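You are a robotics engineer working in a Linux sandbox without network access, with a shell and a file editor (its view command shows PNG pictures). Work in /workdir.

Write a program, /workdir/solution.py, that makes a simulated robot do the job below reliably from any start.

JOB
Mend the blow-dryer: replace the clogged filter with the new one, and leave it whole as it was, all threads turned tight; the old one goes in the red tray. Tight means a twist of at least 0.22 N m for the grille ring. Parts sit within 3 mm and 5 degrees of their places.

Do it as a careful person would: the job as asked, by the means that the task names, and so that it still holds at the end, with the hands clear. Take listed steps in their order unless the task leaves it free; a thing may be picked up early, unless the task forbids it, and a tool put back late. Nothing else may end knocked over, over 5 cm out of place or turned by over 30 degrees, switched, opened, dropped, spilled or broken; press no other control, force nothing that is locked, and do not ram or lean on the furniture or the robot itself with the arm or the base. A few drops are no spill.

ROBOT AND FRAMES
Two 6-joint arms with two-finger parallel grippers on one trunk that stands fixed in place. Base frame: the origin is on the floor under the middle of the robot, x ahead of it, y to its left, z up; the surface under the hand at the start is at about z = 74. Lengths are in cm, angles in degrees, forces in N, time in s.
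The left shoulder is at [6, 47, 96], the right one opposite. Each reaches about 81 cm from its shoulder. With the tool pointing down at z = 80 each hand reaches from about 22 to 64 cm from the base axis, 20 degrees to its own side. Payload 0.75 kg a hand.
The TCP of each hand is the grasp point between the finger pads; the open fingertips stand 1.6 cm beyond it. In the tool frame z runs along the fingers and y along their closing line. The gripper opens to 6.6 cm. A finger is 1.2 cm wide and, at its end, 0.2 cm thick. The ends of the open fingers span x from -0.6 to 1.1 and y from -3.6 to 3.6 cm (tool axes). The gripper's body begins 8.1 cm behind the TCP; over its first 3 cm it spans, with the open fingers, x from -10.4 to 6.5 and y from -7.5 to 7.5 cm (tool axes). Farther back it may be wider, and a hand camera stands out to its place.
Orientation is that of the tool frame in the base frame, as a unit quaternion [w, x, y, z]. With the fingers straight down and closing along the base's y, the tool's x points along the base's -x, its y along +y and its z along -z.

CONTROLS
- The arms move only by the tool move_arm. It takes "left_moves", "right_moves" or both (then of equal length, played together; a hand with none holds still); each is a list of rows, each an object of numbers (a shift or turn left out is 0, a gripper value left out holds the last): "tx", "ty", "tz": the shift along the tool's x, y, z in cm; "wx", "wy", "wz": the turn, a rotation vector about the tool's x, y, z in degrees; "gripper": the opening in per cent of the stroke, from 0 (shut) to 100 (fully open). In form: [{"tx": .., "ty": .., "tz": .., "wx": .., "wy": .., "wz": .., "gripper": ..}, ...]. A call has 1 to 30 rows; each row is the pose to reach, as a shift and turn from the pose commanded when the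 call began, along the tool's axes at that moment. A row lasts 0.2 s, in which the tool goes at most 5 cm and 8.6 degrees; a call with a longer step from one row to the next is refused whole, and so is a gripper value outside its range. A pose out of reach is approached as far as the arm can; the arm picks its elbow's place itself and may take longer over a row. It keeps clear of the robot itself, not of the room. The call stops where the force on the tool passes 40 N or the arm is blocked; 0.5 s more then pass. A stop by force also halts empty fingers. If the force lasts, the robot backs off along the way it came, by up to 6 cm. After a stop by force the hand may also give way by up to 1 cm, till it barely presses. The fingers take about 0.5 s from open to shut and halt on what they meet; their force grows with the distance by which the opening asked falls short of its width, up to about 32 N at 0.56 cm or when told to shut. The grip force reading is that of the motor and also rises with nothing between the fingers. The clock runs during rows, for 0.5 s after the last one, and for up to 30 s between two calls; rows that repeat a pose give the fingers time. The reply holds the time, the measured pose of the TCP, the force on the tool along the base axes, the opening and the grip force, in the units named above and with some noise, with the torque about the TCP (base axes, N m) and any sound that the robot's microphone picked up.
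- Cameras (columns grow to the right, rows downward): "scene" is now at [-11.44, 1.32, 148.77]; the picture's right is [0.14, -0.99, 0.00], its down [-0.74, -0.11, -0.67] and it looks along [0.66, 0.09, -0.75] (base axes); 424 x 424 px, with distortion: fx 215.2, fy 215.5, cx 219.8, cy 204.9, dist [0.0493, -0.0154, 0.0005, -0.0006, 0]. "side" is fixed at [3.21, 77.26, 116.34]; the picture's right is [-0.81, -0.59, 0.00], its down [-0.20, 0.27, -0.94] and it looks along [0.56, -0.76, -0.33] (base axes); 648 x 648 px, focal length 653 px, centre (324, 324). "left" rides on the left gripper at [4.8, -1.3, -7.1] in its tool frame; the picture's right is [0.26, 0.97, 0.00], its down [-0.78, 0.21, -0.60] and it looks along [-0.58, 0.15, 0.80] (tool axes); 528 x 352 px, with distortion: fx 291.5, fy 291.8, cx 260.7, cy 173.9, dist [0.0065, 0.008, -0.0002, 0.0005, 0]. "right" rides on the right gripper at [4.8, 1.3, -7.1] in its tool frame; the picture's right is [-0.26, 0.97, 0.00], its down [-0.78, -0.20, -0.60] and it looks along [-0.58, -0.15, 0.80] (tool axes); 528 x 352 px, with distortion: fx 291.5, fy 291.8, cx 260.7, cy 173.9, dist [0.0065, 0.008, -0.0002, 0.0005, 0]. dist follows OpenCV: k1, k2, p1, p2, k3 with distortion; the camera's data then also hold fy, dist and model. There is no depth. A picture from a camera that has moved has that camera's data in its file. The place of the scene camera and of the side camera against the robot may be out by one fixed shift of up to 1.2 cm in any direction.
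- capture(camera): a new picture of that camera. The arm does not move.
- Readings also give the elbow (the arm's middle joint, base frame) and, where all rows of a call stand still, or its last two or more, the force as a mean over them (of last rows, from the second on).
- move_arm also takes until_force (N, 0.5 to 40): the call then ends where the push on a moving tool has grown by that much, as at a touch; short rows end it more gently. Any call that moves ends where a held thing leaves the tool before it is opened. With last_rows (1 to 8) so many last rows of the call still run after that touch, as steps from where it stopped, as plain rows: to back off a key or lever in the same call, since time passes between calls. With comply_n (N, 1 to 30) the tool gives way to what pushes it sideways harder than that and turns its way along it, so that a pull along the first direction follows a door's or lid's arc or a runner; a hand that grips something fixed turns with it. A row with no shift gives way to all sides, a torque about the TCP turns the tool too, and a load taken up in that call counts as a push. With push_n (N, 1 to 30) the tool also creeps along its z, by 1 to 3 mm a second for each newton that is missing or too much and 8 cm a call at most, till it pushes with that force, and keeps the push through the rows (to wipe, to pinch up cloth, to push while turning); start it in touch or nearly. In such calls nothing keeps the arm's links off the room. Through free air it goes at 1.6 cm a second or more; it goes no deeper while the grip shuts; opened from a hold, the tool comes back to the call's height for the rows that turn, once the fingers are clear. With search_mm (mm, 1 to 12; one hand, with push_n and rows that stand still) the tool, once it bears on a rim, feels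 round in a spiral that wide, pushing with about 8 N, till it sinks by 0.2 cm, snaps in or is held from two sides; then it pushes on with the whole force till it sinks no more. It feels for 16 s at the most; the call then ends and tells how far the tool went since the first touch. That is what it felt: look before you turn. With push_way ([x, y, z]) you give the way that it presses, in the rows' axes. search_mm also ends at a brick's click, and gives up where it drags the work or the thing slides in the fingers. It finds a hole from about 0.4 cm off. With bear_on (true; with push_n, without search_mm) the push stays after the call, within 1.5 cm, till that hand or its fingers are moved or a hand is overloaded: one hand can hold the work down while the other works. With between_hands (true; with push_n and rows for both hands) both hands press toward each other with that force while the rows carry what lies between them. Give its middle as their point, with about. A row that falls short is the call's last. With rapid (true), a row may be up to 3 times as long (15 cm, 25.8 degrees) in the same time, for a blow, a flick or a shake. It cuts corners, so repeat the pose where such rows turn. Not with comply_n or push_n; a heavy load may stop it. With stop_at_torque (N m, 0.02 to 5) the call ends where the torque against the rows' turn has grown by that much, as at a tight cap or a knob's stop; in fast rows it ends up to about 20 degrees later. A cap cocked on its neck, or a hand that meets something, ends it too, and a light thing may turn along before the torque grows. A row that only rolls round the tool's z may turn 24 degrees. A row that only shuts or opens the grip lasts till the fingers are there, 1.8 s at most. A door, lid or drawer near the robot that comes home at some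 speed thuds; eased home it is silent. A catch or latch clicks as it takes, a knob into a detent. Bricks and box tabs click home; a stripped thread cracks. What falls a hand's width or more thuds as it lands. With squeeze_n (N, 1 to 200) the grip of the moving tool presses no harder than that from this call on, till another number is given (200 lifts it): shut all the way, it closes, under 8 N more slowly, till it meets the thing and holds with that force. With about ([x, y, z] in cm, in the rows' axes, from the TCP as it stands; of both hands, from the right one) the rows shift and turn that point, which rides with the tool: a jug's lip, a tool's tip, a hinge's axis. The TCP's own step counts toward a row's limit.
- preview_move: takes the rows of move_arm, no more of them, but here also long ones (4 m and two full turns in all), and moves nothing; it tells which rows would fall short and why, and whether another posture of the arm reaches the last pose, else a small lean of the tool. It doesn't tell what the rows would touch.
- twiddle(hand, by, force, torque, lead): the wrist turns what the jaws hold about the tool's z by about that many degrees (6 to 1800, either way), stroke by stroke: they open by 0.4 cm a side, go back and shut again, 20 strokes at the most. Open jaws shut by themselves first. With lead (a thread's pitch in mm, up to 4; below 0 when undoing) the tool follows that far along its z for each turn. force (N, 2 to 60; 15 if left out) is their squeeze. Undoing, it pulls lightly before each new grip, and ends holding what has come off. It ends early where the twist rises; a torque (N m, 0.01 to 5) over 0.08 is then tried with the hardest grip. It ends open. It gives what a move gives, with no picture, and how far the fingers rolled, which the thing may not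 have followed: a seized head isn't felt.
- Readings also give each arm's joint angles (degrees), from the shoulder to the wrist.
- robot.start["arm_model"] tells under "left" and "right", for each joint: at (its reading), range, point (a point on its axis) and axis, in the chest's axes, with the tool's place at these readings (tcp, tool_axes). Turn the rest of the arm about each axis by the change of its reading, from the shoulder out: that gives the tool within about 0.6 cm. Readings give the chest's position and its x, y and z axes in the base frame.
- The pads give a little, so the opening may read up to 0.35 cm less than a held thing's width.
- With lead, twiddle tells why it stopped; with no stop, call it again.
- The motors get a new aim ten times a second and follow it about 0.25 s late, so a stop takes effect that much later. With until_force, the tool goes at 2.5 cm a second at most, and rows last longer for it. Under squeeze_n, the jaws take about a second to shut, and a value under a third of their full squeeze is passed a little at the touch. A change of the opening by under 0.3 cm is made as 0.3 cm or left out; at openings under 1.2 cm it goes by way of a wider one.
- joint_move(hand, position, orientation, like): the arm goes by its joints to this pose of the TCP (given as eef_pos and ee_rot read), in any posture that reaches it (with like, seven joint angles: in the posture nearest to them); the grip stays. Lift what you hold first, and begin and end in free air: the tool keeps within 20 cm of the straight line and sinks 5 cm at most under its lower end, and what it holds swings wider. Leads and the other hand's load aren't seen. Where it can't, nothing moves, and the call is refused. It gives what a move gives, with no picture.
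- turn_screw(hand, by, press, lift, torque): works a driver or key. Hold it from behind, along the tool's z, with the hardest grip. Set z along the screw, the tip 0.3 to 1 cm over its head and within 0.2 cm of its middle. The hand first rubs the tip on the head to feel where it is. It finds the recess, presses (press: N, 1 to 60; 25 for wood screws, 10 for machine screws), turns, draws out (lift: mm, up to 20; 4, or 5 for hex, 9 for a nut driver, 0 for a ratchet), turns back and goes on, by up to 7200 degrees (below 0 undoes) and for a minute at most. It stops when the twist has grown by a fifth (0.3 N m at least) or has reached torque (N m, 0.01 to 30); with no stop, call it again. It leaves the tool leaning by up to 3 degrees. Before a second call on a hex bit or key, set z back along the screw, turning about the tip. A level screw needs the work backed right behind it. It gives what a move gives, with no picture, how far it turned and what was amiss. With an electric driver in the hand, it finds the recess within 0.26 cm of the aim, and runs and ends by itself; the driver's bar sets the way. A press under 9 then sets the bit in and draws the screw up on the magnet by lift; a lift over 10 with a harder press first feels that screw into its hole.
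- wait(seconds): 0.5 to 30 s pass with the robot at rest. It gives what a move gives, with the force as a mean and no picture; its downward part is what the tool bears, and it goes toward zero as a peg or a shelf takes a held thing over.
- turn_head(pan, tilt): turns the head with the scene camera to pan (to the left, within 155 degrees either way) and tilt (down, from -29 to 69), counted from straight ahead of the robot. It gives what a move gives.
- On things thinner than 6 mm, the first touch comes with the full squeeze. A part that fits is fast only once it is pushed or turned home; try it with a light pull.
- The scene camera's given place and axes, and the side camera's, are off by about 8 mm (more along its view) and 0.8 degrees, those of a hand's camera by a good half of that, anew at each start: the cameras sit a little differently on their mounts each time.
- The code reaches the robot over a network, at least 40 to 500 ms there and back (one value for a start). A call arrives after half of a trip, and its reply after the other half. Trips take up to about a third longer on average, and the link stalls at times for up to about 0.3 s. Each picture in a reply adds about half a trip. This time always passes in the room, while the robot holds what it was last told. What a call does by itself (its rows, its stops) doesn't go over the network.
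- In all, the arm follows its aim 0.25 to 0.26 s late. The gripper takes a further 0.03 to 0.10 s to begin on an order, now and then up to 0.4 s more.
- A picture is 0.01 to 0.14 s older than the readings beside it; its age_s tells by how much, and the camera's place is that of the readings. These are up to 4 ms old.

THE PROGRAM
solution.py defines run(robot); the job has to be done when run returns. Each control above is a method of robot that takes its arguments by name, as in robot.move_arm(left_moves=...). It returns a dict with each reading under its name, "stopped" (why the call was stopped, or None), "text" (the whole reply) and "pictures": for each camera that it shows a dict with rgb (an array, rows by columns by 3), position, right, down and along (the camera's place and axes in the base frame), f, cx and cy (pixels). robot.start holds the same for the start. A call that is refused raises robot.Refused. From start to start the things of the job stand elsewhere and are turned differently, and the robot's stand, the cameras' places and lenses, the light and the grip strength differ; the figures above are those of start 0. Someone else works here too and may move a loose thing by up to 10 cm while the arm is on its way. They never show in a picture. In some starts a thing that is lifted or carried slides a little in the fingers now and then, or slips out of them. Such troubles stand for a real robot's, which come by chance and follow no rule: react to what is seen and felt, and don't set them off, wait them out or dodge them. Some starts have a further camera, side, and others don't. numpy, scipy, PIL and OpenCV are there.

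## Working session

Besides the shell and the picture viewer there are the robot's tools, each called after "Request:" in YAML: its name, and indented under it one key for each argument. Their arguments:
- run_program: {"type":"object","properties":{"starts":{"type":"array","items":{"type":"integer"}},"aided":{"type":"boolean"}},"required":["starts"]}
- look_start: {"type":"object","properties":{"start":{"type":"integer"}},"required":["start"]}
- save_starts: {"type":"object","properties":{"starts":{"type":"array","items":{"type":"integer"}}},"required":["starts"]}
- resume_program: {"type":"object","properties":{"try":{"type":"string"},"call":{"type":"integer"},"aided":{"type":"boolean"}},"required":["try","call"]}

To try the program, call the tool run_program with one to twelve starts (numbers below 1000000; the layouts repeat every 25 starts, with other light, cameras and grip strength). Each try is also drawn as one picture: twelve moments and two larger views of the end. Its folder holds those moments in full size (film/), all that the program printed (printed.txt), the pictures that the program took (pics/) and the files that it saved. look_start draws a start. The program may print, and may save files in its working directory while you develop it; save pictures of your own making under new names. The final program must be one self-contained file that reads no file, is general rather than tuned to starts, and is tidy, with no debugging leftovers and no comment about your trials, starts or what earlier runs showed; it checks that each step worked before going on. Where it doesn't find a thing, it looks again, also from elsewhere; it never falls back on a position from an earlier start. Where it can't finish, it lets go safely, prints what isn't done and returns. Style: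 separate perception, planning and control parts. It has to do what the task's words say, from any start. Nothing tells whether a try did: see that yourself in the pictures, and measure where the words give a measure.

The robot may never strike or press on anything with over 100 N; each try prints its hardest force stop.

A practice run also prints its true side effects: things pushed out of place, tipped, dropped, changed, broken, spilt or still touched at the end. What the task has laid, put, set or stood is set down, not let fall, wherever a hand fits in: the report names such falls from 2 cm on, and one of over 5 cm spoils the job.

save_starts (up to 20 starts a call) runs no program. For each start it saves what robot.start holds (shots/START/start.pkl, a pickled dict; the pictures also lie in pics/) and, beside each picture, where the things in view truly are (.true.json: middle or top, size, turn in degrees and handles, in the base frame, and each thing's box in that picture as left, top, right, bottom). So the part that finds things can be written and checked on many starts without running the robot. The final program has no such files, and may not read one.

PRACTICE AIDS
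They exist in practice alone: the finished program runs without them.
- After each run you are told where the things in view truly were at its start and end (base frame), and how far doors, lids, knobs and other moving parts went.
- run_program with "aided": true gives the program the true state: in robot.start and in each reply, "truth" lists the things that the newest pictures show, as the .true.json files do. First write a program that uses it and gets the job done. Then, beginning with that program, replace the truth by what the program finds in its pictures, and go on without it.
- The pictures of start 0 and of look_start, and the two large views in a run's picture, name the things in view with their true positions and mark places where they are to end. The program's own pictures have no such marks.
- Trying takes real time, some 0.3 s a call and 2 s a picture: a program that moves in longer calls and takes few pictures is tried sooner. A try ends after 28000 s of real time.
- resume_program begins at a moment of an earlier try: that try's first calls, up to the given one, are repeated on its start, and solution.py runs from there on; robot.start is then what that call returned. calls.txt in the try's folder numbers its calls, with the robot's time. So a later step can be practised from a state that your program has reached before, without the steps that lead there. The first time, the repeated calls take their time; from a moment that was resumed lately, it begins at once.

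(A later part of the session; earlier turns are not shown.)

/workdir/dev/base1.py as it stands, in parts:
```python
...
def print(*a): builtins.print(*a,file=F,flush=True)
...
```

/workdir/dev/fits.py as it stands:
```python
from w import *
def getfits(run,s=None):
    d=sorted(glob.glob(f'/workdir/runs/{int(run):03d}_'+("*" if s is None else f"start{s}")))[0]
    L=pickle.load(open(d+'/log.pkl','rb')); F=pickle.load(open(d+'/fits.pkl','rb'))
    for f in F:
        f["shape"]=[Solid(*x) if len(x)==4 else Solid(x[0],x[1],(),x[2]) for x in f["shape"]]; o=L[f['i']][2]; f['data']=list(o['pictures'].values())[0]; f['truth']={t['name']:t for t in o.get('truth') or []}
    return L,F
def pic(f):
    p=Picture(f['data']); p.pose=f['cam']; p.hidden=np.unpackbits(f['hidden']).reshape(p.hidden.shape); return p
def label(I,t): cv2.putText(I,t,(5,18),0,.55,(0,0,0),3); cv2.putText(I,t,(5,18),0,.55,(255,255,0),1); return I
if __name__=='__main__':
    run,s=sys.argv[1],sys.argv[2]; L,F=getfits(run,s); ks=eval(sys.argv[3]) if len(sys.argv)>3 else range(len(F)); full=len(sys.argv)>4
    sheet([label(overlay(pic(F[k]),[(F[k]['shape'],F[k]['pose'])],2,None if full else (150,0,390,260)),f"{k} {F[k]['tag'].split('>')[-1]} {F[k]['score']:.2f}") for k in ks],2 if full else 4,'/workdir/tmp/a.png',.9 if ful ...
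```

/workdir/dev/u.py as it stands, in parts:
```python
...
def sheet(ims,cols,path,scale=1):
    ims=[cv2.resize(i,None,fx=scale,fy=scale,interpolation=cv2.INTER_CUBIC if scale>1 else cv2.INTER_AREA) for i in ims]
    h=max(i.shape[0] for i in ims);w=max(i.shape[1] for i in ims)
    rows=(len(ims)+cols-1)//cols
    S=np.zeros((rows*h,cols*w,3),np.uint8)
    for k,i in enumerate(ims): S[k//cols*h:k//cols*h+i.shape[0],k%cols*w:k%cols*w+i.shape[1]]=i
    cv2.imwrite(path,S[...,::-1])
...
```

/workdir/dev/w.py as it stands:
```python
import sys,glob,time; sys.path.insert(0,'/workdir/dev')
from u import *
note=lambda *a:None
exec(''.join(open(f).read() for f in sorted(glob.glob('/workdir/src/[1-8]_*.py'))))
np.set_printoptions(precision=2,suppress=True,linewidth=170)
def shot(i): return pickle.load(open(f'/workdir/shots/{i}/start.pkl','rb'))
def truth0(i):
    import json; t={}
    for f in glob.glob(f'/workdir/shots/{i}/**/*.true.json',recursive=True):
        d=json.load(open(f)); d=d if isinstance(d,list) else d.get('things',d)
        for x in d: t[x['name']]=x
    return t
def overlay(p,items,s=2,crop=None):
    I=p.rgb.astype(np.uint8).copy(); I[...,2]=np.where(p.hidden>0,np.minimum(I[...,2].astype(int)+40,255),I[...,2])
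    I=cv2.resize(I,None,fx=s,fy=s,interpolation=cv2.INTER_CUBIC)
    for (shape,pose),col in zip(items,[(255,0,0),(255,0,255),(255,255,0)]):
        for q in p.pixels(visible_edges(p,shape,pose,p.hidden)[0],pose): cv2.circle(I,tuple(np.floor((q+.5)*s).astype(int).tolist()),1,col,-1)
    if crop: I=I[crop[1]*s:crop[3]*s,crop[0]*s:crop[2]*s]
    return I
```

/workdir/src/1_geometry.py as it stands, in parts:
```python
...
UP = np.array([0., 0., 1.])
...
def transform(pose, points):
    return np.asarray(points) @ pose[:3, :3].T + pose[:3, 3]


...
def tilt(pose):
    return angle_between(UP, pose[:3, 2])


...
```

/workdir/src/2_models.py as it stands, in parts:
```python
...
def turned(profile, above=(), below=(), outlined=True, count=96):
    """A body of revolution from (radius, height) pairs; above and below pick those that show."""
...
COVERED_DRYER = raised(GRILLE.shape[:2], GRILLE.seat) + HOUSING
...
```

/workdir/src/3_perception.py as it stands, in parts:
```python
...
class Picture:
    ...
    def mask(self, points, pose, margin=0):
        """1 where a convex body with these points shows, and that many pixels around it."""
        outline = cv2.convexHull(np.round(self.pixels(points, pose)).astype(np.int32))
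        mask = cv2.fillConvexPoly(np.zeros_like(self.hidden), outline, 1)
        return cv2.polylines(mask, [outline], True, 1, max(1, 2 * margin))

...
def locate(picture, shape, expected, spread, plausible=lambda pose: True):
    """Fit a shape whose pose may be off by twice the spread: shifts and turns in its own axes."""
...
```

```bash
cd /workdir/dev && cat > h1.py <<'E'
from fits import *
HOLE=turned([(2.05,1.4)]).points
ims=[]
for run,ss in ((18,[19,5,7,8,14]),(19,[11,19,5,17,18,22]),(20,[23,24,2,4,21,1,3])):
  for s in ss:
    L,F=getfits(run,s); print('==',run,s)
    ring=None
    for k,f in enumerate(F):
        if 'insert' not in f['tag']: continue
        if 'locate_held' in f['tag'] and len(f['shape'])==1:
            if ring is None or ring['i']!=f['i'] or f['score']>ring['score']: ring=f
        elif 'track_dryer' in f['tag'] and ring is not None and ring['i']==f['i']:
            p=pic(f); D=f['pose']; R=ring['pose']; rel=inv(D)@R
            p.hidden=cv2.dilate(1-p.mask(HOLE,R),None,iterations=4)
            h=locate(p,COVERED_DRYER[:1],D,(.2,.2,.2,.1,.1,.1))
            m=transform(inv(D)@R,[0,0,1.2]); mh=transform(inv(h.pose)@R,[0,0,1.2])
            T=f['truth']; tr=''
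            try: tr=np.array(T['grille ring']['centre'])-T['black grille']['centre']
            except Exception as e: pass
            print(f['i'],'mouth',m,'vs hat',mh,f'{h.score:.2f}','tilt %.1f'%tilt(rel),'true',tr)
            if 1<rel[2,3]<1.6 and len(ims)<12: ims.append(label(overlay(p,[(COVERED_DRYER[:1],h.pose)],3,(170,30,350,190)),f"{s} {f['i']} {h.score:.2f}"))
sheet(ims,4,'/workdir/tmp/a.png',.8)
E
python h1.py
```

```text
== 18 19
183 mouth [-0.24  0.12  3.46] vs hat [-0.35  0.02  3.46] 0.72 tilt 2.8 true [-0.3 -0.1  2.2]
187 mouth [ 0.07 -0.    2.87] vs hat [ 0.03 -0.12  2.84] 0.80 tilt 2.9 true [ 0.1 -0.3  1.6]
189 mouth [ 0.01 -0.09  2.03] vs hat [-0.45 -0.17  2.46] 0.31 tilt 0.8 true [ 0.  -0.2  0.8]
193 mouth [-0.    0.11  2.52] vs hat [-0.04 -0.01  2.47] 0.81 tilt 0.9 true [-0.1 -0.1  1.3]
195 mouth [-0.11  0.19  2.  ] vs hat [-0.17  0.07  1.91] 0.49 tilt 1.6 true [-0.2  0.   0.7]
198 mouth [0.1  0.04 2.45] vs hat [ 0.01 -0.1   2.37] 0.79 tilt 3.8 true [ 0.  -0.2  1.2]
200 mouth [ 0.08 -0.05  1.97] vs hat [0.21 0.   2.13] 0.41 tilt 0.5 true [-0.1 -0.2  0.7]
203 mouth [0.13 0.02 2.48] vs hat [ 0.06 -0.11  2.37] 0.77 tilt 0.9 true [ 0.  -0.2  1.2]
205 mouth [-0.02  0.08  1.89] vs hat [ 0.09 -0.11  2.1 ] 0.37 tilt 3.8 true [-0.1 -0.1  0.6]
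209 mouth [0.08 0.12 2.73] vs hat [0.03 0.06 2.63] 0.79 tilt 4.9 true [ 0.  -0.1  1.4]
213 mouth [0.11 0.02 1.89] vs hat [0.04 0.04 1.74] 0.43 tilt 4.7 true [-0.1 -0.1  0.6]
216 mouth [-0.05 -0.04  3.56] vs hat [-0.29 -0.18  3.76] 0.74 tilt 3.0 true [-0.3 -0.3  2.4]
220 mouth [-0.08 -0.03  2.53] vs hat [-0.26 -0.1   2.61] 0.75 tilt 1.7 true [-0.3 -0.2  1.3]
224 mouth [-0.02 -0.03  1.99] vs hat [-0.19 -0.12  1.96] 0.67 tilt 1.9 true [-0.2  0.   0.7]
227 mouth [-0.11 -0.03  2.42] vs hat [-0.23 -0.11  2.46] 0.74 tilt 2.8 true [-0.2 -0.1  1.1]
232 mouth [0.09 0.   1.93] vs hat [-0.05 -0.15  1.96] 0.70 tilt 3.0 true [-0.1 -0.1  0.6]
236 mouth [-0.1   0.06  2.75] vs hat [-0.11 -0.06  2.66] 0.70 tilt 2.9 true [ 0.  -0.1  1.4]
240 mouth [-0.04 -0.02  2.  ] vs hat [-0.07 -0.19  1.87] 0.68 tilt 4.3 true [ 0.  -0.1  0.6]
243 mouth [-0.05 -0.02  2.61] vs hat [-0.08 -0.12  2.6 ] 0.68 tilt 0.8 true [ 0.  -0.2  1.3]
246 mouth [-0.07 -0.08  2.01] vs hat [-0.16 -0.16  1.87] 0.58 tilt 1.1 true [-0.1 -0.2  0.7]
249 mouth [0.   0.1  2.69] vs hat [-0.03  0.02  2.69] 0.66 tilt 0.8 true [0.  0.  1.4]
255 mouth [0.03 0.02 1.2 ] vs hat [-0.32  0.22  1.58] 0.30 tilt 1.4 true [0. 0. 0.]
== 18 5
191 mouth [-0.13 -0.05  3.4 ] vs hat [-0.2  -0.04  3.44] 0.76 tilt 0.7 true [-0.2 -0.1  2.2]
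195 mouth [-0.03 -0.    2.49] vs hat [-0.12 -0.01  2.53] 0.81 tilt 0.9 true [0.  0.  1.3]
200 mouth [0.02 0.06 1.38] vs hat [0.22 0.09 1.58] 0.37 tilt 1.2 true [0.  0.1 0.1]
203 mouth [ 0.01 -0.13  2.53] vs hat [-0.02 -0.03  2.56] 0.80 tilt 0.2 true [0.  0.  1.3]
206 mouth [ 0.13 -0.03  2.02] vs hat [0.08 0.12 2.  ] 0.66 tilt 0.5 true [0.1 0.1 0.8]
209 mouth [-0.03 -0.06  2.44] vs hat [-0.01  0.08  2.48] 0.85 tilt 0.3 true [0.  0.  1.2]
212 mouth [-0.11 -0.07  2.01] vs hat [-0.12  0.08  2.04] 0.79 tilt 0.5 true [-0.1  0.   0.8]
215 mouth [ 0.11 -0.04  2.8 ] vs hat [0.11 0.1  2.84] 0.84 tilt 0.4 true [0.1 0.  1.6]
218 mouth [ 0.09 -0.02  2.03] vs hat [0.16 0.18 1.93] 0.71 tilt 0.4 true [0.1 0.1 0.8]
220 mouth [-0.12 -0.05  2.64] vs hat [-0.06  0.07  2.68] 0.83 tilt 0.5 true [0.  0.  1.4]
225 mouth [-0.02 -0.02  2.01] vs hat [0.   0.1  2.03] 0.76 tilt 0.4 true [0.  0.1 0.8]
227 mouth [-0.02  0.03  2.49] vs hat [0.   0.16 2.57] 0.83 tilt 0.5 true [0.  0.1 1.3]
230 mouth [0.01 0.   2.01] vs hat [0.09 0.17 1.97] 0.75 tilt 0.2 true [0.1 0.1 0.8]
235 mouth [-0.01  0.03  2.6 ] vs hat [0.   0.16 2.66] 0.81 tilt 0.5 true [0.1 0.1 1.4]
237 mouth [-0.02  0.06  2.02] vs hat [-0.03  0.2   2.08] 0.76 tilt 0.8 true [0.1 0.2 0.8]
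240 mouth [ 0.01 -0.07  2.51] vs hat [0.05 0.07 2.54] 0.83 tilt 0.4 true [0.1 0.  1.3]
243 mouth [-0.08 -0.03  2.01] vs hat [-0.12  0.11  2.05] 0.79 tilt 0.1 true [0.  0.2 0.8]
246 mouth [ 0.03 -0.09  4.16] vs hat [0.03 0.01 4.19] 0.79 tilt 1.6 true [ 0.2 -0.1  2.9]
251 mouth [-0.   -0.02  2.59] vs hat [-0.01  0.12  2.64] 0.85 tilt 0.1 true [0.1 0.1 1.3]
259 mouth [-0.03 -0.03  0.93] vs hat [-0.03 -0.03  0.93] 0.00 tilt 0.2 true [ 0.   0.1 -0.3]
== 18 7
172 mouth [-0.08 -0.11  3.59] vs hat [-0.16 -0.18  3.61] 0.72 tilt 0.7 true [-0.1 -0.3  2.3]
176 mouth [0.1  0.02 2.54] vs hat [ 0.02 -0.05  2.53] 0.78 tilt 0.9 true [ 0.  -0.1  1.3]
180 mouth [0.1  0.05 1.41] vs hat [ 0.34 -0.04  1.56] 0.40 tilt 1.0 true [0.  0.  0.1]
183 mouth [-0.03 -0.08  2.69] vs hat [-0.04 -0.12  2.73] 0.76 tilt 0.7 true [ 0.  -0.1  1.5]
187 mouth [-0.01 -0.11  1.89] vs hat [-0.04 -0.11  1.84] 0.74 tilt 5.8 true [ 0.1 -0.1  0.7]
189 mouth [-0.08 -0.07  2.37] vs hat [-0.25 -0.05  2.49] 0.83 tilt 1.1 true [-0.1 -0.1  1.1]
194 mouth [-0.09 -0.09  1.76] vs hat [-0.42 -0.09  1.31] 0.43 tilt 8.6 true [-0.1 -0.1  0.5]
217 mouth [0.   0.   3.55] vs hat [-0.02  0.03  3.63] 0.76 tilt 0.5 true [0.1 0.  2.3]
219 mouth [ 0.09 -0.01  2.47] vs hat [0.02 0.02 2.53] 0.79 tilt 0.8 true [0.1 0.  1.2]
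223 mouth [-0.05 -0.03  0.96] vs hat [-0.42 -0.47  0.8 ] 0.21 tilt 0.5 true [-0.1  0.  -0.3]
== 18 8
184 mouth [0.08 0.14 3.5 ] vs hat [0.09 0.12 3.44] 0.72 tilt 3.3 true [0.1 0.1 2.2]
187 mouth [-0.07  0.03  2.55] vs hat [-0.11  0.01  2.56] 0.81 tilt 0.5 true [-0.1  0.   1.3]
190 mouth [-0.14  0.04  2.04] vs hat [-0.17  0.05  1.97] 0.74 tilt 1.0 true [-0.2  0.   0.8]
193 mouth [-0.01 -0.08  2.56] vs hat [-0.07 -0.11  2.56] 0.77 tilt 1.8 true [ 0.  -0.1  1.3]
198 mouth [ 0.14 -0.02  1.47] vs hat [ 0.26 -0.03  1.53] 0.42 tilt 1.1 true [0.1 0.  0.2]
200 mouth [-0.   -0.1   2.56] vs hat [-0.13 -0.11  2.61] 0.78 tilt 0.3 true [-0.1 -0.2  1.3]
208 mouth [-0.03 -0.03  1.02] vs hat [0.28 0.44 1.38] 0.32 tilt 0.6 true [ 0.   0.1 -0.3]
== 18 14
190 mouth [0.15 0.16 3.84] vs hat [0.15 0.16 3.93] 0.81 tilt 2.0 true [0.4 0.  2.6]
192 mouth [0.1  0.02 2.46] vs hat [0.   0.04 2.49] 0.76 tilt 0.7 true [0.1 0.  1.2]
196 mouth [-0.03 -0.04  0.92] vs hat [-0.03 -0.04  0.92] 0.00 tilt 0.1 true [-0.1  0.  -0.3]
== 19 11
185 mouth [-0.06  0.09  3.38] vs hat [-0.09  0.07  3.49] 0.76 tilt 2.7 true [0.  0.1 2.1]
190 mouth [-0.07  0.11  2.37] vs hat [-0.11  0.05  2.42] 0.85 tilt 1.8 true [-0.1  0.   1.1]
194 mouth [0.11 0.08 1.74] vs hat [0.19 0.17 1.85] 0.39 tilt 10.3 true [0.  0.  0.5]
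197 mouth [0.22 0.13 1.66] vs hat [0.5  0.1  1.76] 0.33 tilt 13.6 true [0.1 0.  0.4]
232 mouth [0.05 0.01 3.21] vs hat [ 0.07 -0.12  3.21] 0.83 tilt 1.4 true [ 0.1 -0.2  1.9]
234 mouth [ 0.02 -0.09  2.58] vs hat [ 0.01 -0.2   2.54] 0.76 tilt 0.5 true [ 0.  -0.2  1.3]
240 mouth [ 0.06 -0.12  2.07] vs hat [ 0.08 -0.23  1.94] 0.63 tilt 0.8 true [ 0.  -0.3  0.8]
245 mouth [-0.02  0.04  0.97] vs hat [-0.02  0.04  0.97] 0.00 tilt 0.3 true [-0.1  0.1 -0.3]
== 19 19
188 mouth [ 0.02 -0.03  3.42] vs hat [ 0.04 -0.07  3.46] 0.77 tilt 1.8 true [ 0.1 -0.2  2.2]
191 mouth [ 0.03 -0.06  2.68] vs hat [ 0.07 -0.13  2.69] 0.79 tilt 1.4 true [ 0.1 -0.2  1.4]
195 mouth [-0.02  0.    0.95] vs hat [ 0.3  -0.27  1.27] 0.26 tilt 0.3 true [ 0.  -0.1 -0.3]
== 19 5
190 mouth [-0.05 -0.28  3.97] vs hat [-0.06 -0.18  4.05] 0.78 tilt 1.1 true [ 0.1 -0.2  2.7]
196 mouth [0.13 0.08 2.4 ] vs hat [0.12 0.22 2.44] 0.81 tilt 1.2 true [0.2 0.2 1.2]
200 mouth [ 0.06 -0.04  2.03] vs hat [0.05 0.13 2.02] 0.76 tilt 0.5 true [0.2 0.2 0.8]
203 mouth [-0.03 -0.05  0.93] vs hat [-0.03 -0.05  0.93] 0.00 tilt 0.7 true [-0.1  0.1 -0.3]
== 19 17
176 mouth [-0.04  0.11  3.73] vs hat [-0.04  0.07  3.67] 0.73 tilt 1.8 true [-0.1  0.   2.5]
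180 mouth [-0.07 -0.09  2.39] vs hat [-0.14 -0.1   2.41] 0.72 tilt 0.1 true [-0.1 -0.1  1.1]
183 mouth [-0.04 -0.08  2.02] vs hat [-0.08 -0.08  1.92] 0.51 tilt 0.4 true [-0.1 -0.1  0.8]
186 mouth [-0.02 -0.18  1.26] vs hat [-0.47 -0.32  1.01] 0.38 tilt 1.5 true [ 0.  -0.1  0. ]
== 19 18
186 mouth [ 0.08 -0.17  4.57] vs hat [ 0.01 -0.08  4.53] 0.76 tilt 0.8 true [ 0.1 -0.1  3.3]
192 mouth [0.1  0.13 2.7 ] vs hat [0.01 0.06 2.69] 0.84 tilt 0.4 true [0.  0.1 1.4]
195 mouth [0.17 0.18 2.09] vs hat [0.06 0.14 1.99] 0.72 tilt 0.6 true [0.1 0.1 0.8]
199 mouth [-0.02 -0.04  0.98] vs hat [-0.45 -0.31  0.65] 0.39 tilt 0.6 true [ 0.   0.  -0.3]
== 19 22
177 mouth [-0.17  0.05  3.3 ] vs hat [-0.26  0.15  3.3 ] 0.83 tilt 1.1 true [-0.2  0.1  2.1]
182 mouth [-0.06  0.12  2.39] vs hat [-0.19  0.21  2.45] 0.79 tilt 0.7 true [-0.1  0.2  1.1]
185 mouth [-0.01  0.08  2.07] vs hat [-0.1   0.22  2.01] 0.79 tilt 0.5 true [-0.1  0.2  0.8]
189 mouth [ 0.11 -0.09  1.81] vs hat [ 0.03 -0.1   1.75] 0.73 tilt 3.8 true [0.2 0.  0.5]
193 mouth [ 0.11 -0.09  1.44] vs hat [0.   0.18 1.65] 0.39 tilt 3.1 true [0.1 0.1 0.1]
198 mouth [-0.01  0.05  2.68] vs hat [ 0.03 -0.02  2.65] 0.81 tilt 0.8 true [0.1 0.  1.4]
205 mouth [0.06 0.03 0.93] vs hat [0.06 0.03 0.93] 0.00 tilt 1.1 true [ 0.1  0.  -0.3]
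== 20 23
184 mouth [ 0.14 -0.14  5.32] vs hat [0.05 0.12 5.3 ] 0.68 tilt 0.8 true [0.1 0.4 4. ]
186 mouth [0.2  0.04 2.42] vs hat [-0.19  0.22  2.66] 0.68 tilt 0.9 true [0.  0.3 1.1]
189 mouth [0.17 0.09 2.02] vs hat [ 0.21 -0.08  1.9 ] 0.49 tilt 0.7 true [-0.1  0.4  0.7]
191 mouth [0.02 0.   2.07] vs hat [ 0.07 -0.09  2.02] 0.48 tilt 1.5 true [0.1 0.4 0.7]
193 mouth [0.05 0.03 2.1 ] vs hat [-0.22 -0.01  2.06] 0.33 tilt 1.6 true [0.  0.4 0.7]
195 mouth [0.02 0.12 2.26] vs hat [-0.06  0.45  2.03] 0.47 tilt 5.4 true [0.  0.3 0.6]
197 mouth [0.07 0.21 2.3 ] vs hat [-0.01  0.54  2.12] 0.63 tilt 9.0 true [0.1 0.4 0.6]
200 mouth [0.11 0.11 3.52] vs hat [0.08 0.25 3.51] 0.80 tilt 1.0 true [0.1 0.3 2.2]
202 mouth [0.06 0.   2.57] vs hat [-0.02  0.18  2.69] 0.81 tilt 0.6 true [0.1 0.3 1.3]
206 mouth [ 0.07 -0.11  1.96] vs hat [-0.06  0.1   2.08] 0.79 tilt 2.4 true [0.  0.1 0.7]
208 mouth [ 0.04 -0.01  2.04] vs hat [-0.05  0.2   2.1 ] 0.73 tilt 2.1 true [0.1 0.2 0.7]
211 mouth [ 0.11 -0.1   1.96] vs hat [0.03 0.21 2.03] 0.67 tilt 2.9 true [0.1 0.1 0.7]
213 mouth [-0.04  0.05  2.08] vs hat [0.09 0.14 1.83] 0.62 tilt 5.2 true [0.  0.1 0.6]
215 mouth [-0.02  0.03  1.83] vs hat [-0.   0.2  1.9] 0.54 tilt 7.5 true [ 0.1 -0.1  0.5]
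219 mouth [ 0.31 -0.05  3.5 ] vs hat [ 0.27 -0.05  3.56] 0.66 tilt 4.1 true [ 0.2 -0.1  2.4]
225 mouth [-0.01  0.03  2.76] vs hat [-0.22  0.04  2.91] 0.74 tilt 2.0 true [-0.1  0.   1.5]
228 mouth [-0.04  0.04  2.  ] vs hat [-0.14  0.14  1.8 ] 0.74 tilt 3.6 true [-0.1  0.   0.7]
232 mouth [-0.08  0.11  1.94] vs hat [-0.12  0.25  1.72] 0.63 tilt 7.4 true [-0.1  0.1  0.6]
235 mouth [-0.22  0.24  1.87] vs hat [-0.12  0.28  1.76] 0.46 tilt 13.8 true [-0.1  0.1  0.5]
259 mouth [0.02 0.21 3.4 ] vs hat [0.05 0.26 3.33] 0.86 tilt 1.2 true [0.  0.2 2.1]
262 mouth [-0.02  0.07  2.37] vs hat [-0.02  0.11  2.37] 0.84 tilt 0.2 true [0.  0.1 1.1]
266 mouth [-0.14 -0.01  1.27] vs hat [0.2  0.09 1.64] 0.35 tilt 2.1 true [-0.1  0.1  0. ]
== 20 24
177 mouth [-0.25 -0.03  3.76] vs hat [-0.34 -0.1   3.71] 0.73 tilt 0.5 true [-0.3 -0.2  2.4]
179 mouth [-0.08 -0.    2.6 ] vs hat [-0.13 -0.06  2.51] 0.71 tilt 0.3 true [-0.1 -0.1  1.3]
185 mouth [-0.03 -0.02  0.98] vs hat [-0.03 -0.02  0.98] 0.00 tilt 0.1 true [ 0.   0.  -0.3]
== 20 2
179 mouth [-0.19 -0.07  3.34] vs hat [-0.33 -0.03  3.4 ] 0.76 tilt 0.7 true [-0.2 -0.1  2.1]
183 mouth [-0.07  0.09  2.37] vs hat [-0.22  0.12  2.42] 0.78 tilt 1.5 true [-0.1  0.1  1.1]
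188 mouth [0.05 0.02 1.99] vs hat [-0.15  0.06  2.05] 0.72 tilt 1.8 true [0.  0.1 0.7]
192 mouth [0.01 0.17 1.27] vs hat [ 0.36 -0.05  1.58] 0.35 tilt 1.6 true [0. 0. 0.]
== 20 4
194 mouth [-0.02  0.12  3.95] vs hat [0.06 0.16 3.9 ] 0.74 tilt 0.7 true [0.1 0.2 2.7]
196 mouth [-0.03 -0.    2.5 ] vs hat [0.02 0.04 2.49] 0.78 tilt 0.1 true [0.1 0.1 1.2]
200 mouth [0.   0.   2.05] vs hat [-0.04  0.09  2.02] 0.79 tilt 0.3 true [0.  0.1 0.8]
203 mouth [ 0.22 -0.16  1.67] vs hat [0.23 0.15 1.73] 0.37 tilt 12.6 true [0.1 0.  0.4]
206 mouth [0.2  0.15 3.38] vs hat [0.18 0.15 3.44] 0.75 tilt 1.6 true [0.3 0.1 2.1]
208 mouth [ 0.1  -0.02  2.42] vs hat [ 0.13 -0.01  2.43] 0.86 tilt 0.2 true [0.2 0.  1.2]
211 mouth [0.06 0.08 1.88] vs hat [0.11 0.07 1.83] 0.83 tilt 4.7 true [0.1 0.1 0.6]
214 mouth [ 0.09 -0.11  1.65] vs hat [ 0.24 -0.02  1.91] 0.44 tilt 10.1 true [0.1 0.  0.4]
236 mouth [ 0.16 -0.09  3.88] vs hat [ 0.15 -0.04  3.83] 0.74 tilt 1.6 true [ 0.1 -0.1  2.6]
240 mouth [-0.08  0.04  2.34] vs hat [-0.26  0.04  2.41] 0.72 tilt 0.9 true [-0.1  0.1  1.1]
243 mouth [-0.14 -0.03  2.  ] vs hat [-0.19  0.04  1.87] 0.62 tilt 4.6 true [-0.2  0.   0.7]
245 mouth [-0.02 -0.07  1.78] vs hat [ 0.15 -0.01  1.7 ] 0.24 tilt 7.9 true [0.  0.  0.5]
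247 mouth [-0.09  0.06  1.8 ] vs hat [-0.12  0.08  1.72] 0.61 tilt 8.3 true [0.  0.  0.5]
250 mouth [-0.   -0.07  4.3 ] vs hat [ 0.06 -0.04  4.31] 0.62 tilt 0.7 true [ 0.1 -0.1  3. ]
252 mouth [-0.   -0.05  2.76] vs hat [ 0.06 -0.06  2.71] 0.59 tilt 0.8 true [0.1 0.  1.4]
259 mouth [-0.09 -0.07  1.05] vs hat [-0.23 -0.33  1.24] 0.46 tilt 1.0 true [ 0.   0.  -0.3]
== 20 21
175 mouth [ 0.08 -0.01  3.95] vs hat [0.1  0.04 3.95] 0.75 tilt 0.8 true [0.2 0.1 2.7]
177 mouth [ 0.03 -0.02  2.55] vs hat [0.05 0.06 2.58] 0.79 tilt 0.2 true [0.2 0.1 1.3]
180 mouth [0.01 0.03 2.03] vs hat [0.01 0.12 2.05] 0.74 tilt 0.4 true [0.1 0.1 0.8]
183 mouth [ 0.08 -0.15  1.72] vs hat [0.27 0.03 1.84] 0.38 tilt 9.3 true [ 0.1 -0.1  0.5]
186 mouth [0.22 0.08 3.64] vs hat [0.22 0.08 3.7 ] 0.85 tilt 1.3 true [0.3 0.1 2.4]
188 mouth [-0.06  0.02  2.34] vs hat [-0.06 -0.02  2.36] 0.79 tilt 0.7 true [0.  0.  1.1]
192 mouth [-0.04  0.02  0.93] vs hat [-0.04  0.02  0.93] 0.00 tilt 0.8 true [ 0.   0.  -0.3]
== 20 1
184 mouth [0.05 0.08 3.76] vs hat [-0.09  0.09  3.72] 0.79 tilt 1.2 true [0.  0.1 2.4]
186 mouth [-0.05  0.09  2.33] vs hat [-0.23  0.07  2.27] 0.73 tilt 0.4 true [-0.1  0.1  1. ]
188 mouth [-0.01  0.04  2.08] vs hat [-0.17  0.03  1.99] 0.69 tilt 1.0 true [-0.1  0.   0.7]
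191 mouth [-0.03  0.04  1.83] vs hat [-0.1   0.1   1.75] 0.75 tilt 7.3 true [0.  0.  0.5]
193 mouth [-0.14  0.09  1.8 ] vs hat [-0.06  0.11  1.68] 0.81 tilt 8.9 true [0.  0.  0.5]
196 mouth [ 0.08 -0.01  3.51] vs hat [ 0.13 -0.    3.42] 0.77 tilt 4.4 true [0.2 0.  2.1]
199 mouth [0.04 0.09 2.44] vs hat [0.04 0.06 2.48] 0.84 tilt 3.0 true [0.2 0.1 1.1]
202 mouth [-0.09  0.06  1.29] vs hat [0.21 0.22 1.51] 0.23 tilt 2.3 true [-0.1  0.  -0.1]
== 20 3
184 mouth [0.11 0.12 3.71] vs hat [0.04 0.2  3.68] 0.77 tilt 0.8 true [0.1 0.2 2.4]
188 mouth [0.   0.01 2.45] vs hat [-0.1   0.09  2.49] 0.81 tilt 1.1 true [0.  0.1 1.2]
191 mouth [-0.04 -0.    2.05] vs hat [-0.13  0.13  1.98] 0.72 tilt 0.9 true [-0.1  0.1  0.8]
195 mouth [-0.   -0.    0.97] vs hat [0.38 0.22 1.22] 0.18 tilt 0.2 true [-0.1  0.1 -0.3]
```

View /workdir/tmp/a.png

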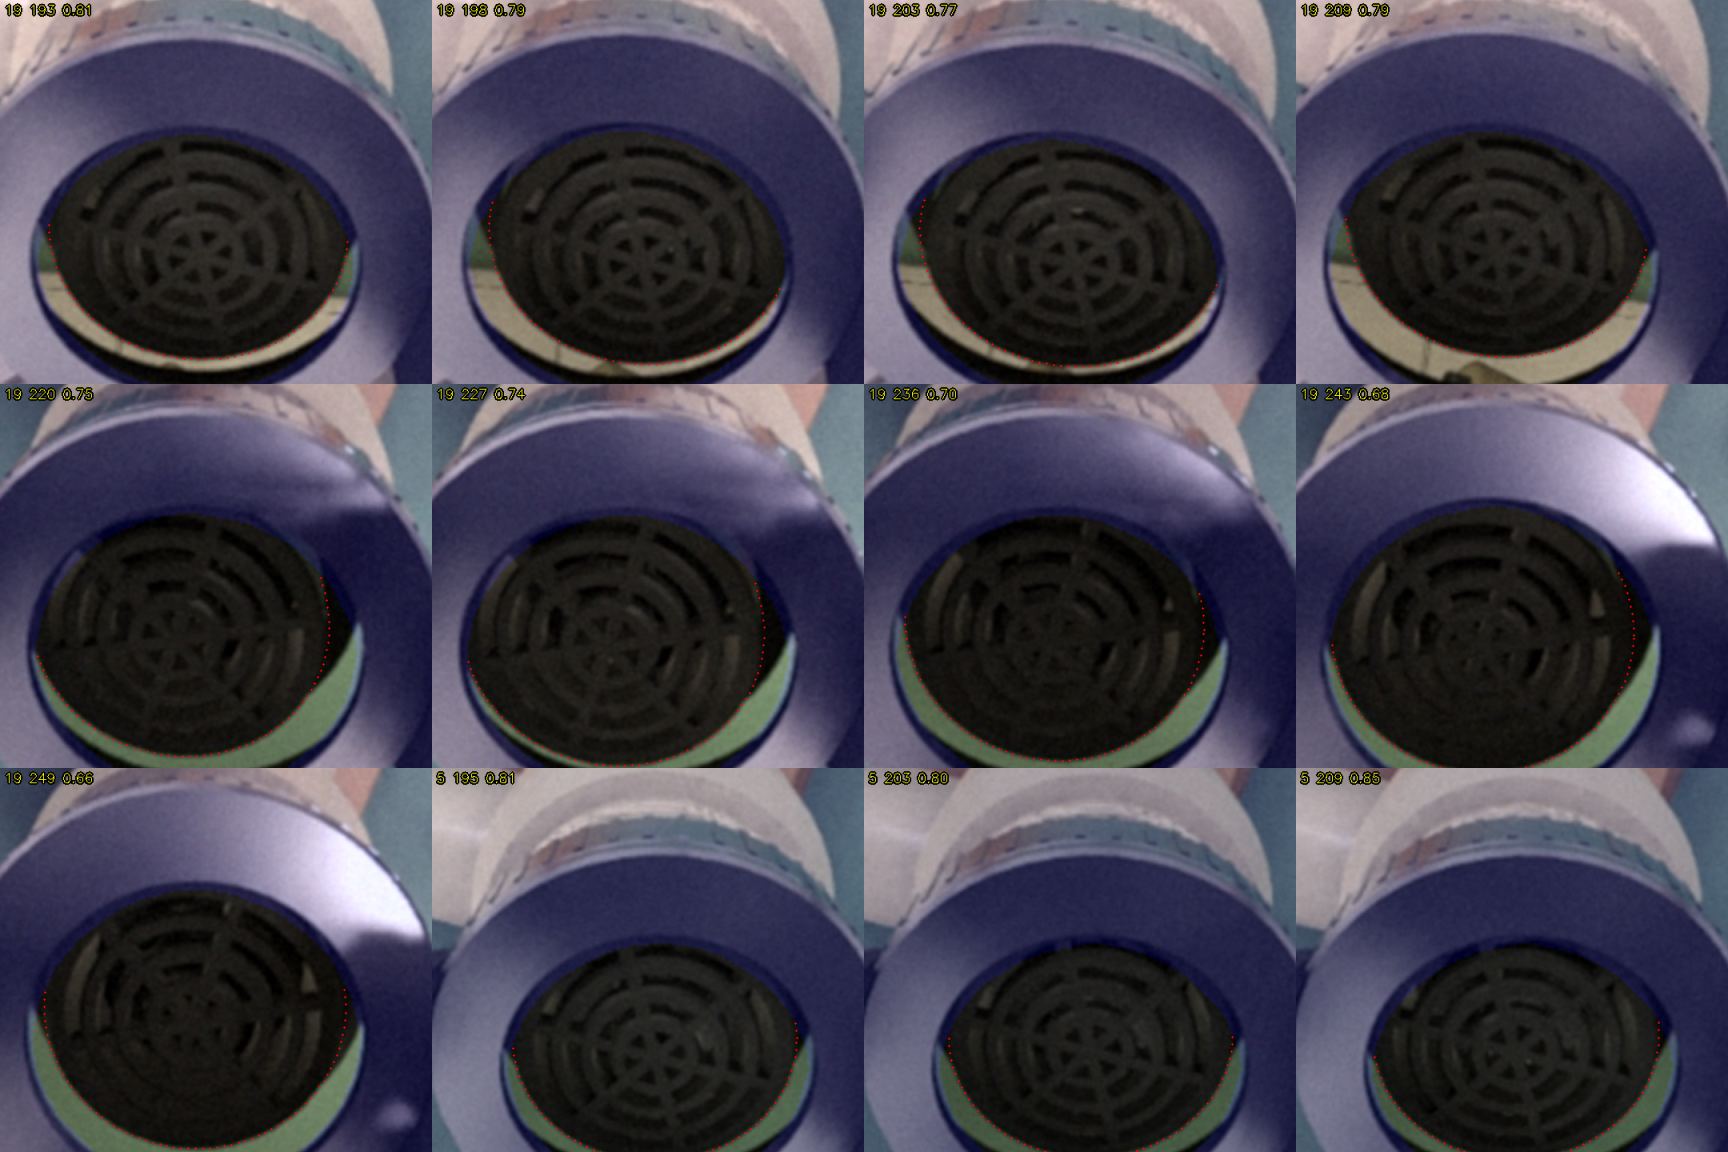

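```bash
cd /workdir/dev && cat > h2.py <<'E'
from fits import *
HOLE=turned([(2.05,1.4)]).points
C=[]
for run,ss in ((18,[5,7,8,14]),(19,[11,19,5,17,18,22]),(20,[23,24,2,4,21,1,3])):
  for s in ss:
    L,F=getfits(run,s); ring=None
    for k,f in enumerate(F):
        if 'insert' not in f['tag']: continue
        if 'locate_held' in f['tag'] and len(f['shape'])==1:
            if ring is None or ring['i']!=f['i'] or f['score']>ring['score']: ring=f
        elif 'track_dryer' in f['tag'] and ring is not None and ring['i']==f['i']:
            p=pic(f); D=f['pose']; R=ring['pose']; rel=inv(D)@R
            T=f['truth']; tr=np.array(T['grille ring']['centre'])-T['black grille']['centre']
            if rel[2,3]>1.05: 
                p.hidden=cv2.dilate(1-p.mask(HOLE,R),None,iterations=4); C.append((p,D,R,tr,rel[2,3]))
lo=np.array([c[4]<1.8 for c in C]); print(len(C),lo.sum())
def rep(n,E,S=None):
    E=np.array(E); print(n,'low mean',E[lo].mean(0),'sd',E[lo].std(0),'| high',E[~lo].mean(0),E[~lo].std(0),'' if S is None else (np.min(S).round(2),np.mean(S).round(2)))
np.set_printoptions(precision=3)
rep('housing',[transform(R,.7*UP)-transform(D,.6*UP)-tr for p,D,R,tr,z in C])
for r,h,sz in ((2,1.8,.2),(2,1.8,.05),(2.02,1.8,.2),(2.04,1.8,.2),(2,1.85,.05),(2,1.9,.05),(2.02,1.85,.05),(2.02,1.85,.1),(2.03,1.85,.03)):
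    hat=[turned([(r,h),(r,.35)])]
    H=[locate(p,hat,D,(.2,.2,sz,.1,.1,.1)) for p,D,R,tr,z in C]
    rep((r,h,sz),[transform(c[2],.7*UP)-transform(f.pose,.6*UP)-c[3] for c,f in zip(C,H)],[f.score for f in H])
E
python h2.py
```

```text
70 42
housing low mean [ 0.011 -0.056  0.178] sd [0.074 0.08  0.098] | high [ 0.022 -0.033  0.17 ] [0.07  0.088 0.058] 
(2, 1.8, 0.2) low mean [-0.04  -0.01   0.202] sd [0.052 0.053 0.071] | high [-0.001 -0.005  0.177] [0.054 0.042 0.054] (np.float64(0.47), np.float64(0.77))
(2, 1.8, 0.05) low mean [-0.027 -0.     0.186] sd [0.062 0.07  0.085] | high [ 0.005 -0.003  0.17 ] [0.052 0.042 0.048] (np.float64(0.3), np.float64(0.76))
(2.02, 1.8, 0.2) low mean [-0.062 -0.017  0.263] sd [0.058 0.059 0.063] | high [-0.022 -0.012  0.244] [0.065 0.045 0.062] (np.float64(0.51), np.float64(0.77))
(2.04, 1.8, 0.2) low mean [-0.091 -0.025  0.332] sd [0.064 0.068 0.064] | high [-0.043 -0.018  0.311] [0.072 0.05  0.061] (np.float64(0.56), np.float64(0.77))
(2, 1.85, 0.05) low mean [-0.001  0.006  0.2  ] sd [0.066 0.068 0.082] | high [0.031 0.003 0.181] [0.053 0.041 0.051] (np.float64(0.31), np.float64(0.76))
(2, 1.9, 0.05) low mean [0.024 0.013 0.21 ] sd [0.075 0.069 0.085] | high [0.058 0.01  0.191] [0.054 0.041 0.055] (np.float64(0.25), np.float64(0.75))
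(2.02, 1.85, 0.05) low mean [0.01  0.012 0.213] sd [0.07  0.073 0.083] | high [0.043 0.006 0.197] [0.057 0.041 0.057] (np.float64(0.26), np.float64(0.76))
(2.02, 1.85, 0.1) low mean [-0.028 -0.016  0.274] sd [0.056 0.06  0.075] | high [ 0.013 -0.002  0.243] [0.059 0.041 0.055] (np.float64(0.2), np.float64(0.76))
(2.03, 1.85, 0.03) low mean [ 0.037 -0.004  0.19 ] sd [0.062 0.077 0.093] | high [0.063 0.012 0.181] [0.057 0.043 0.058] (np.float64(0.23), np.float64(0.71))
```

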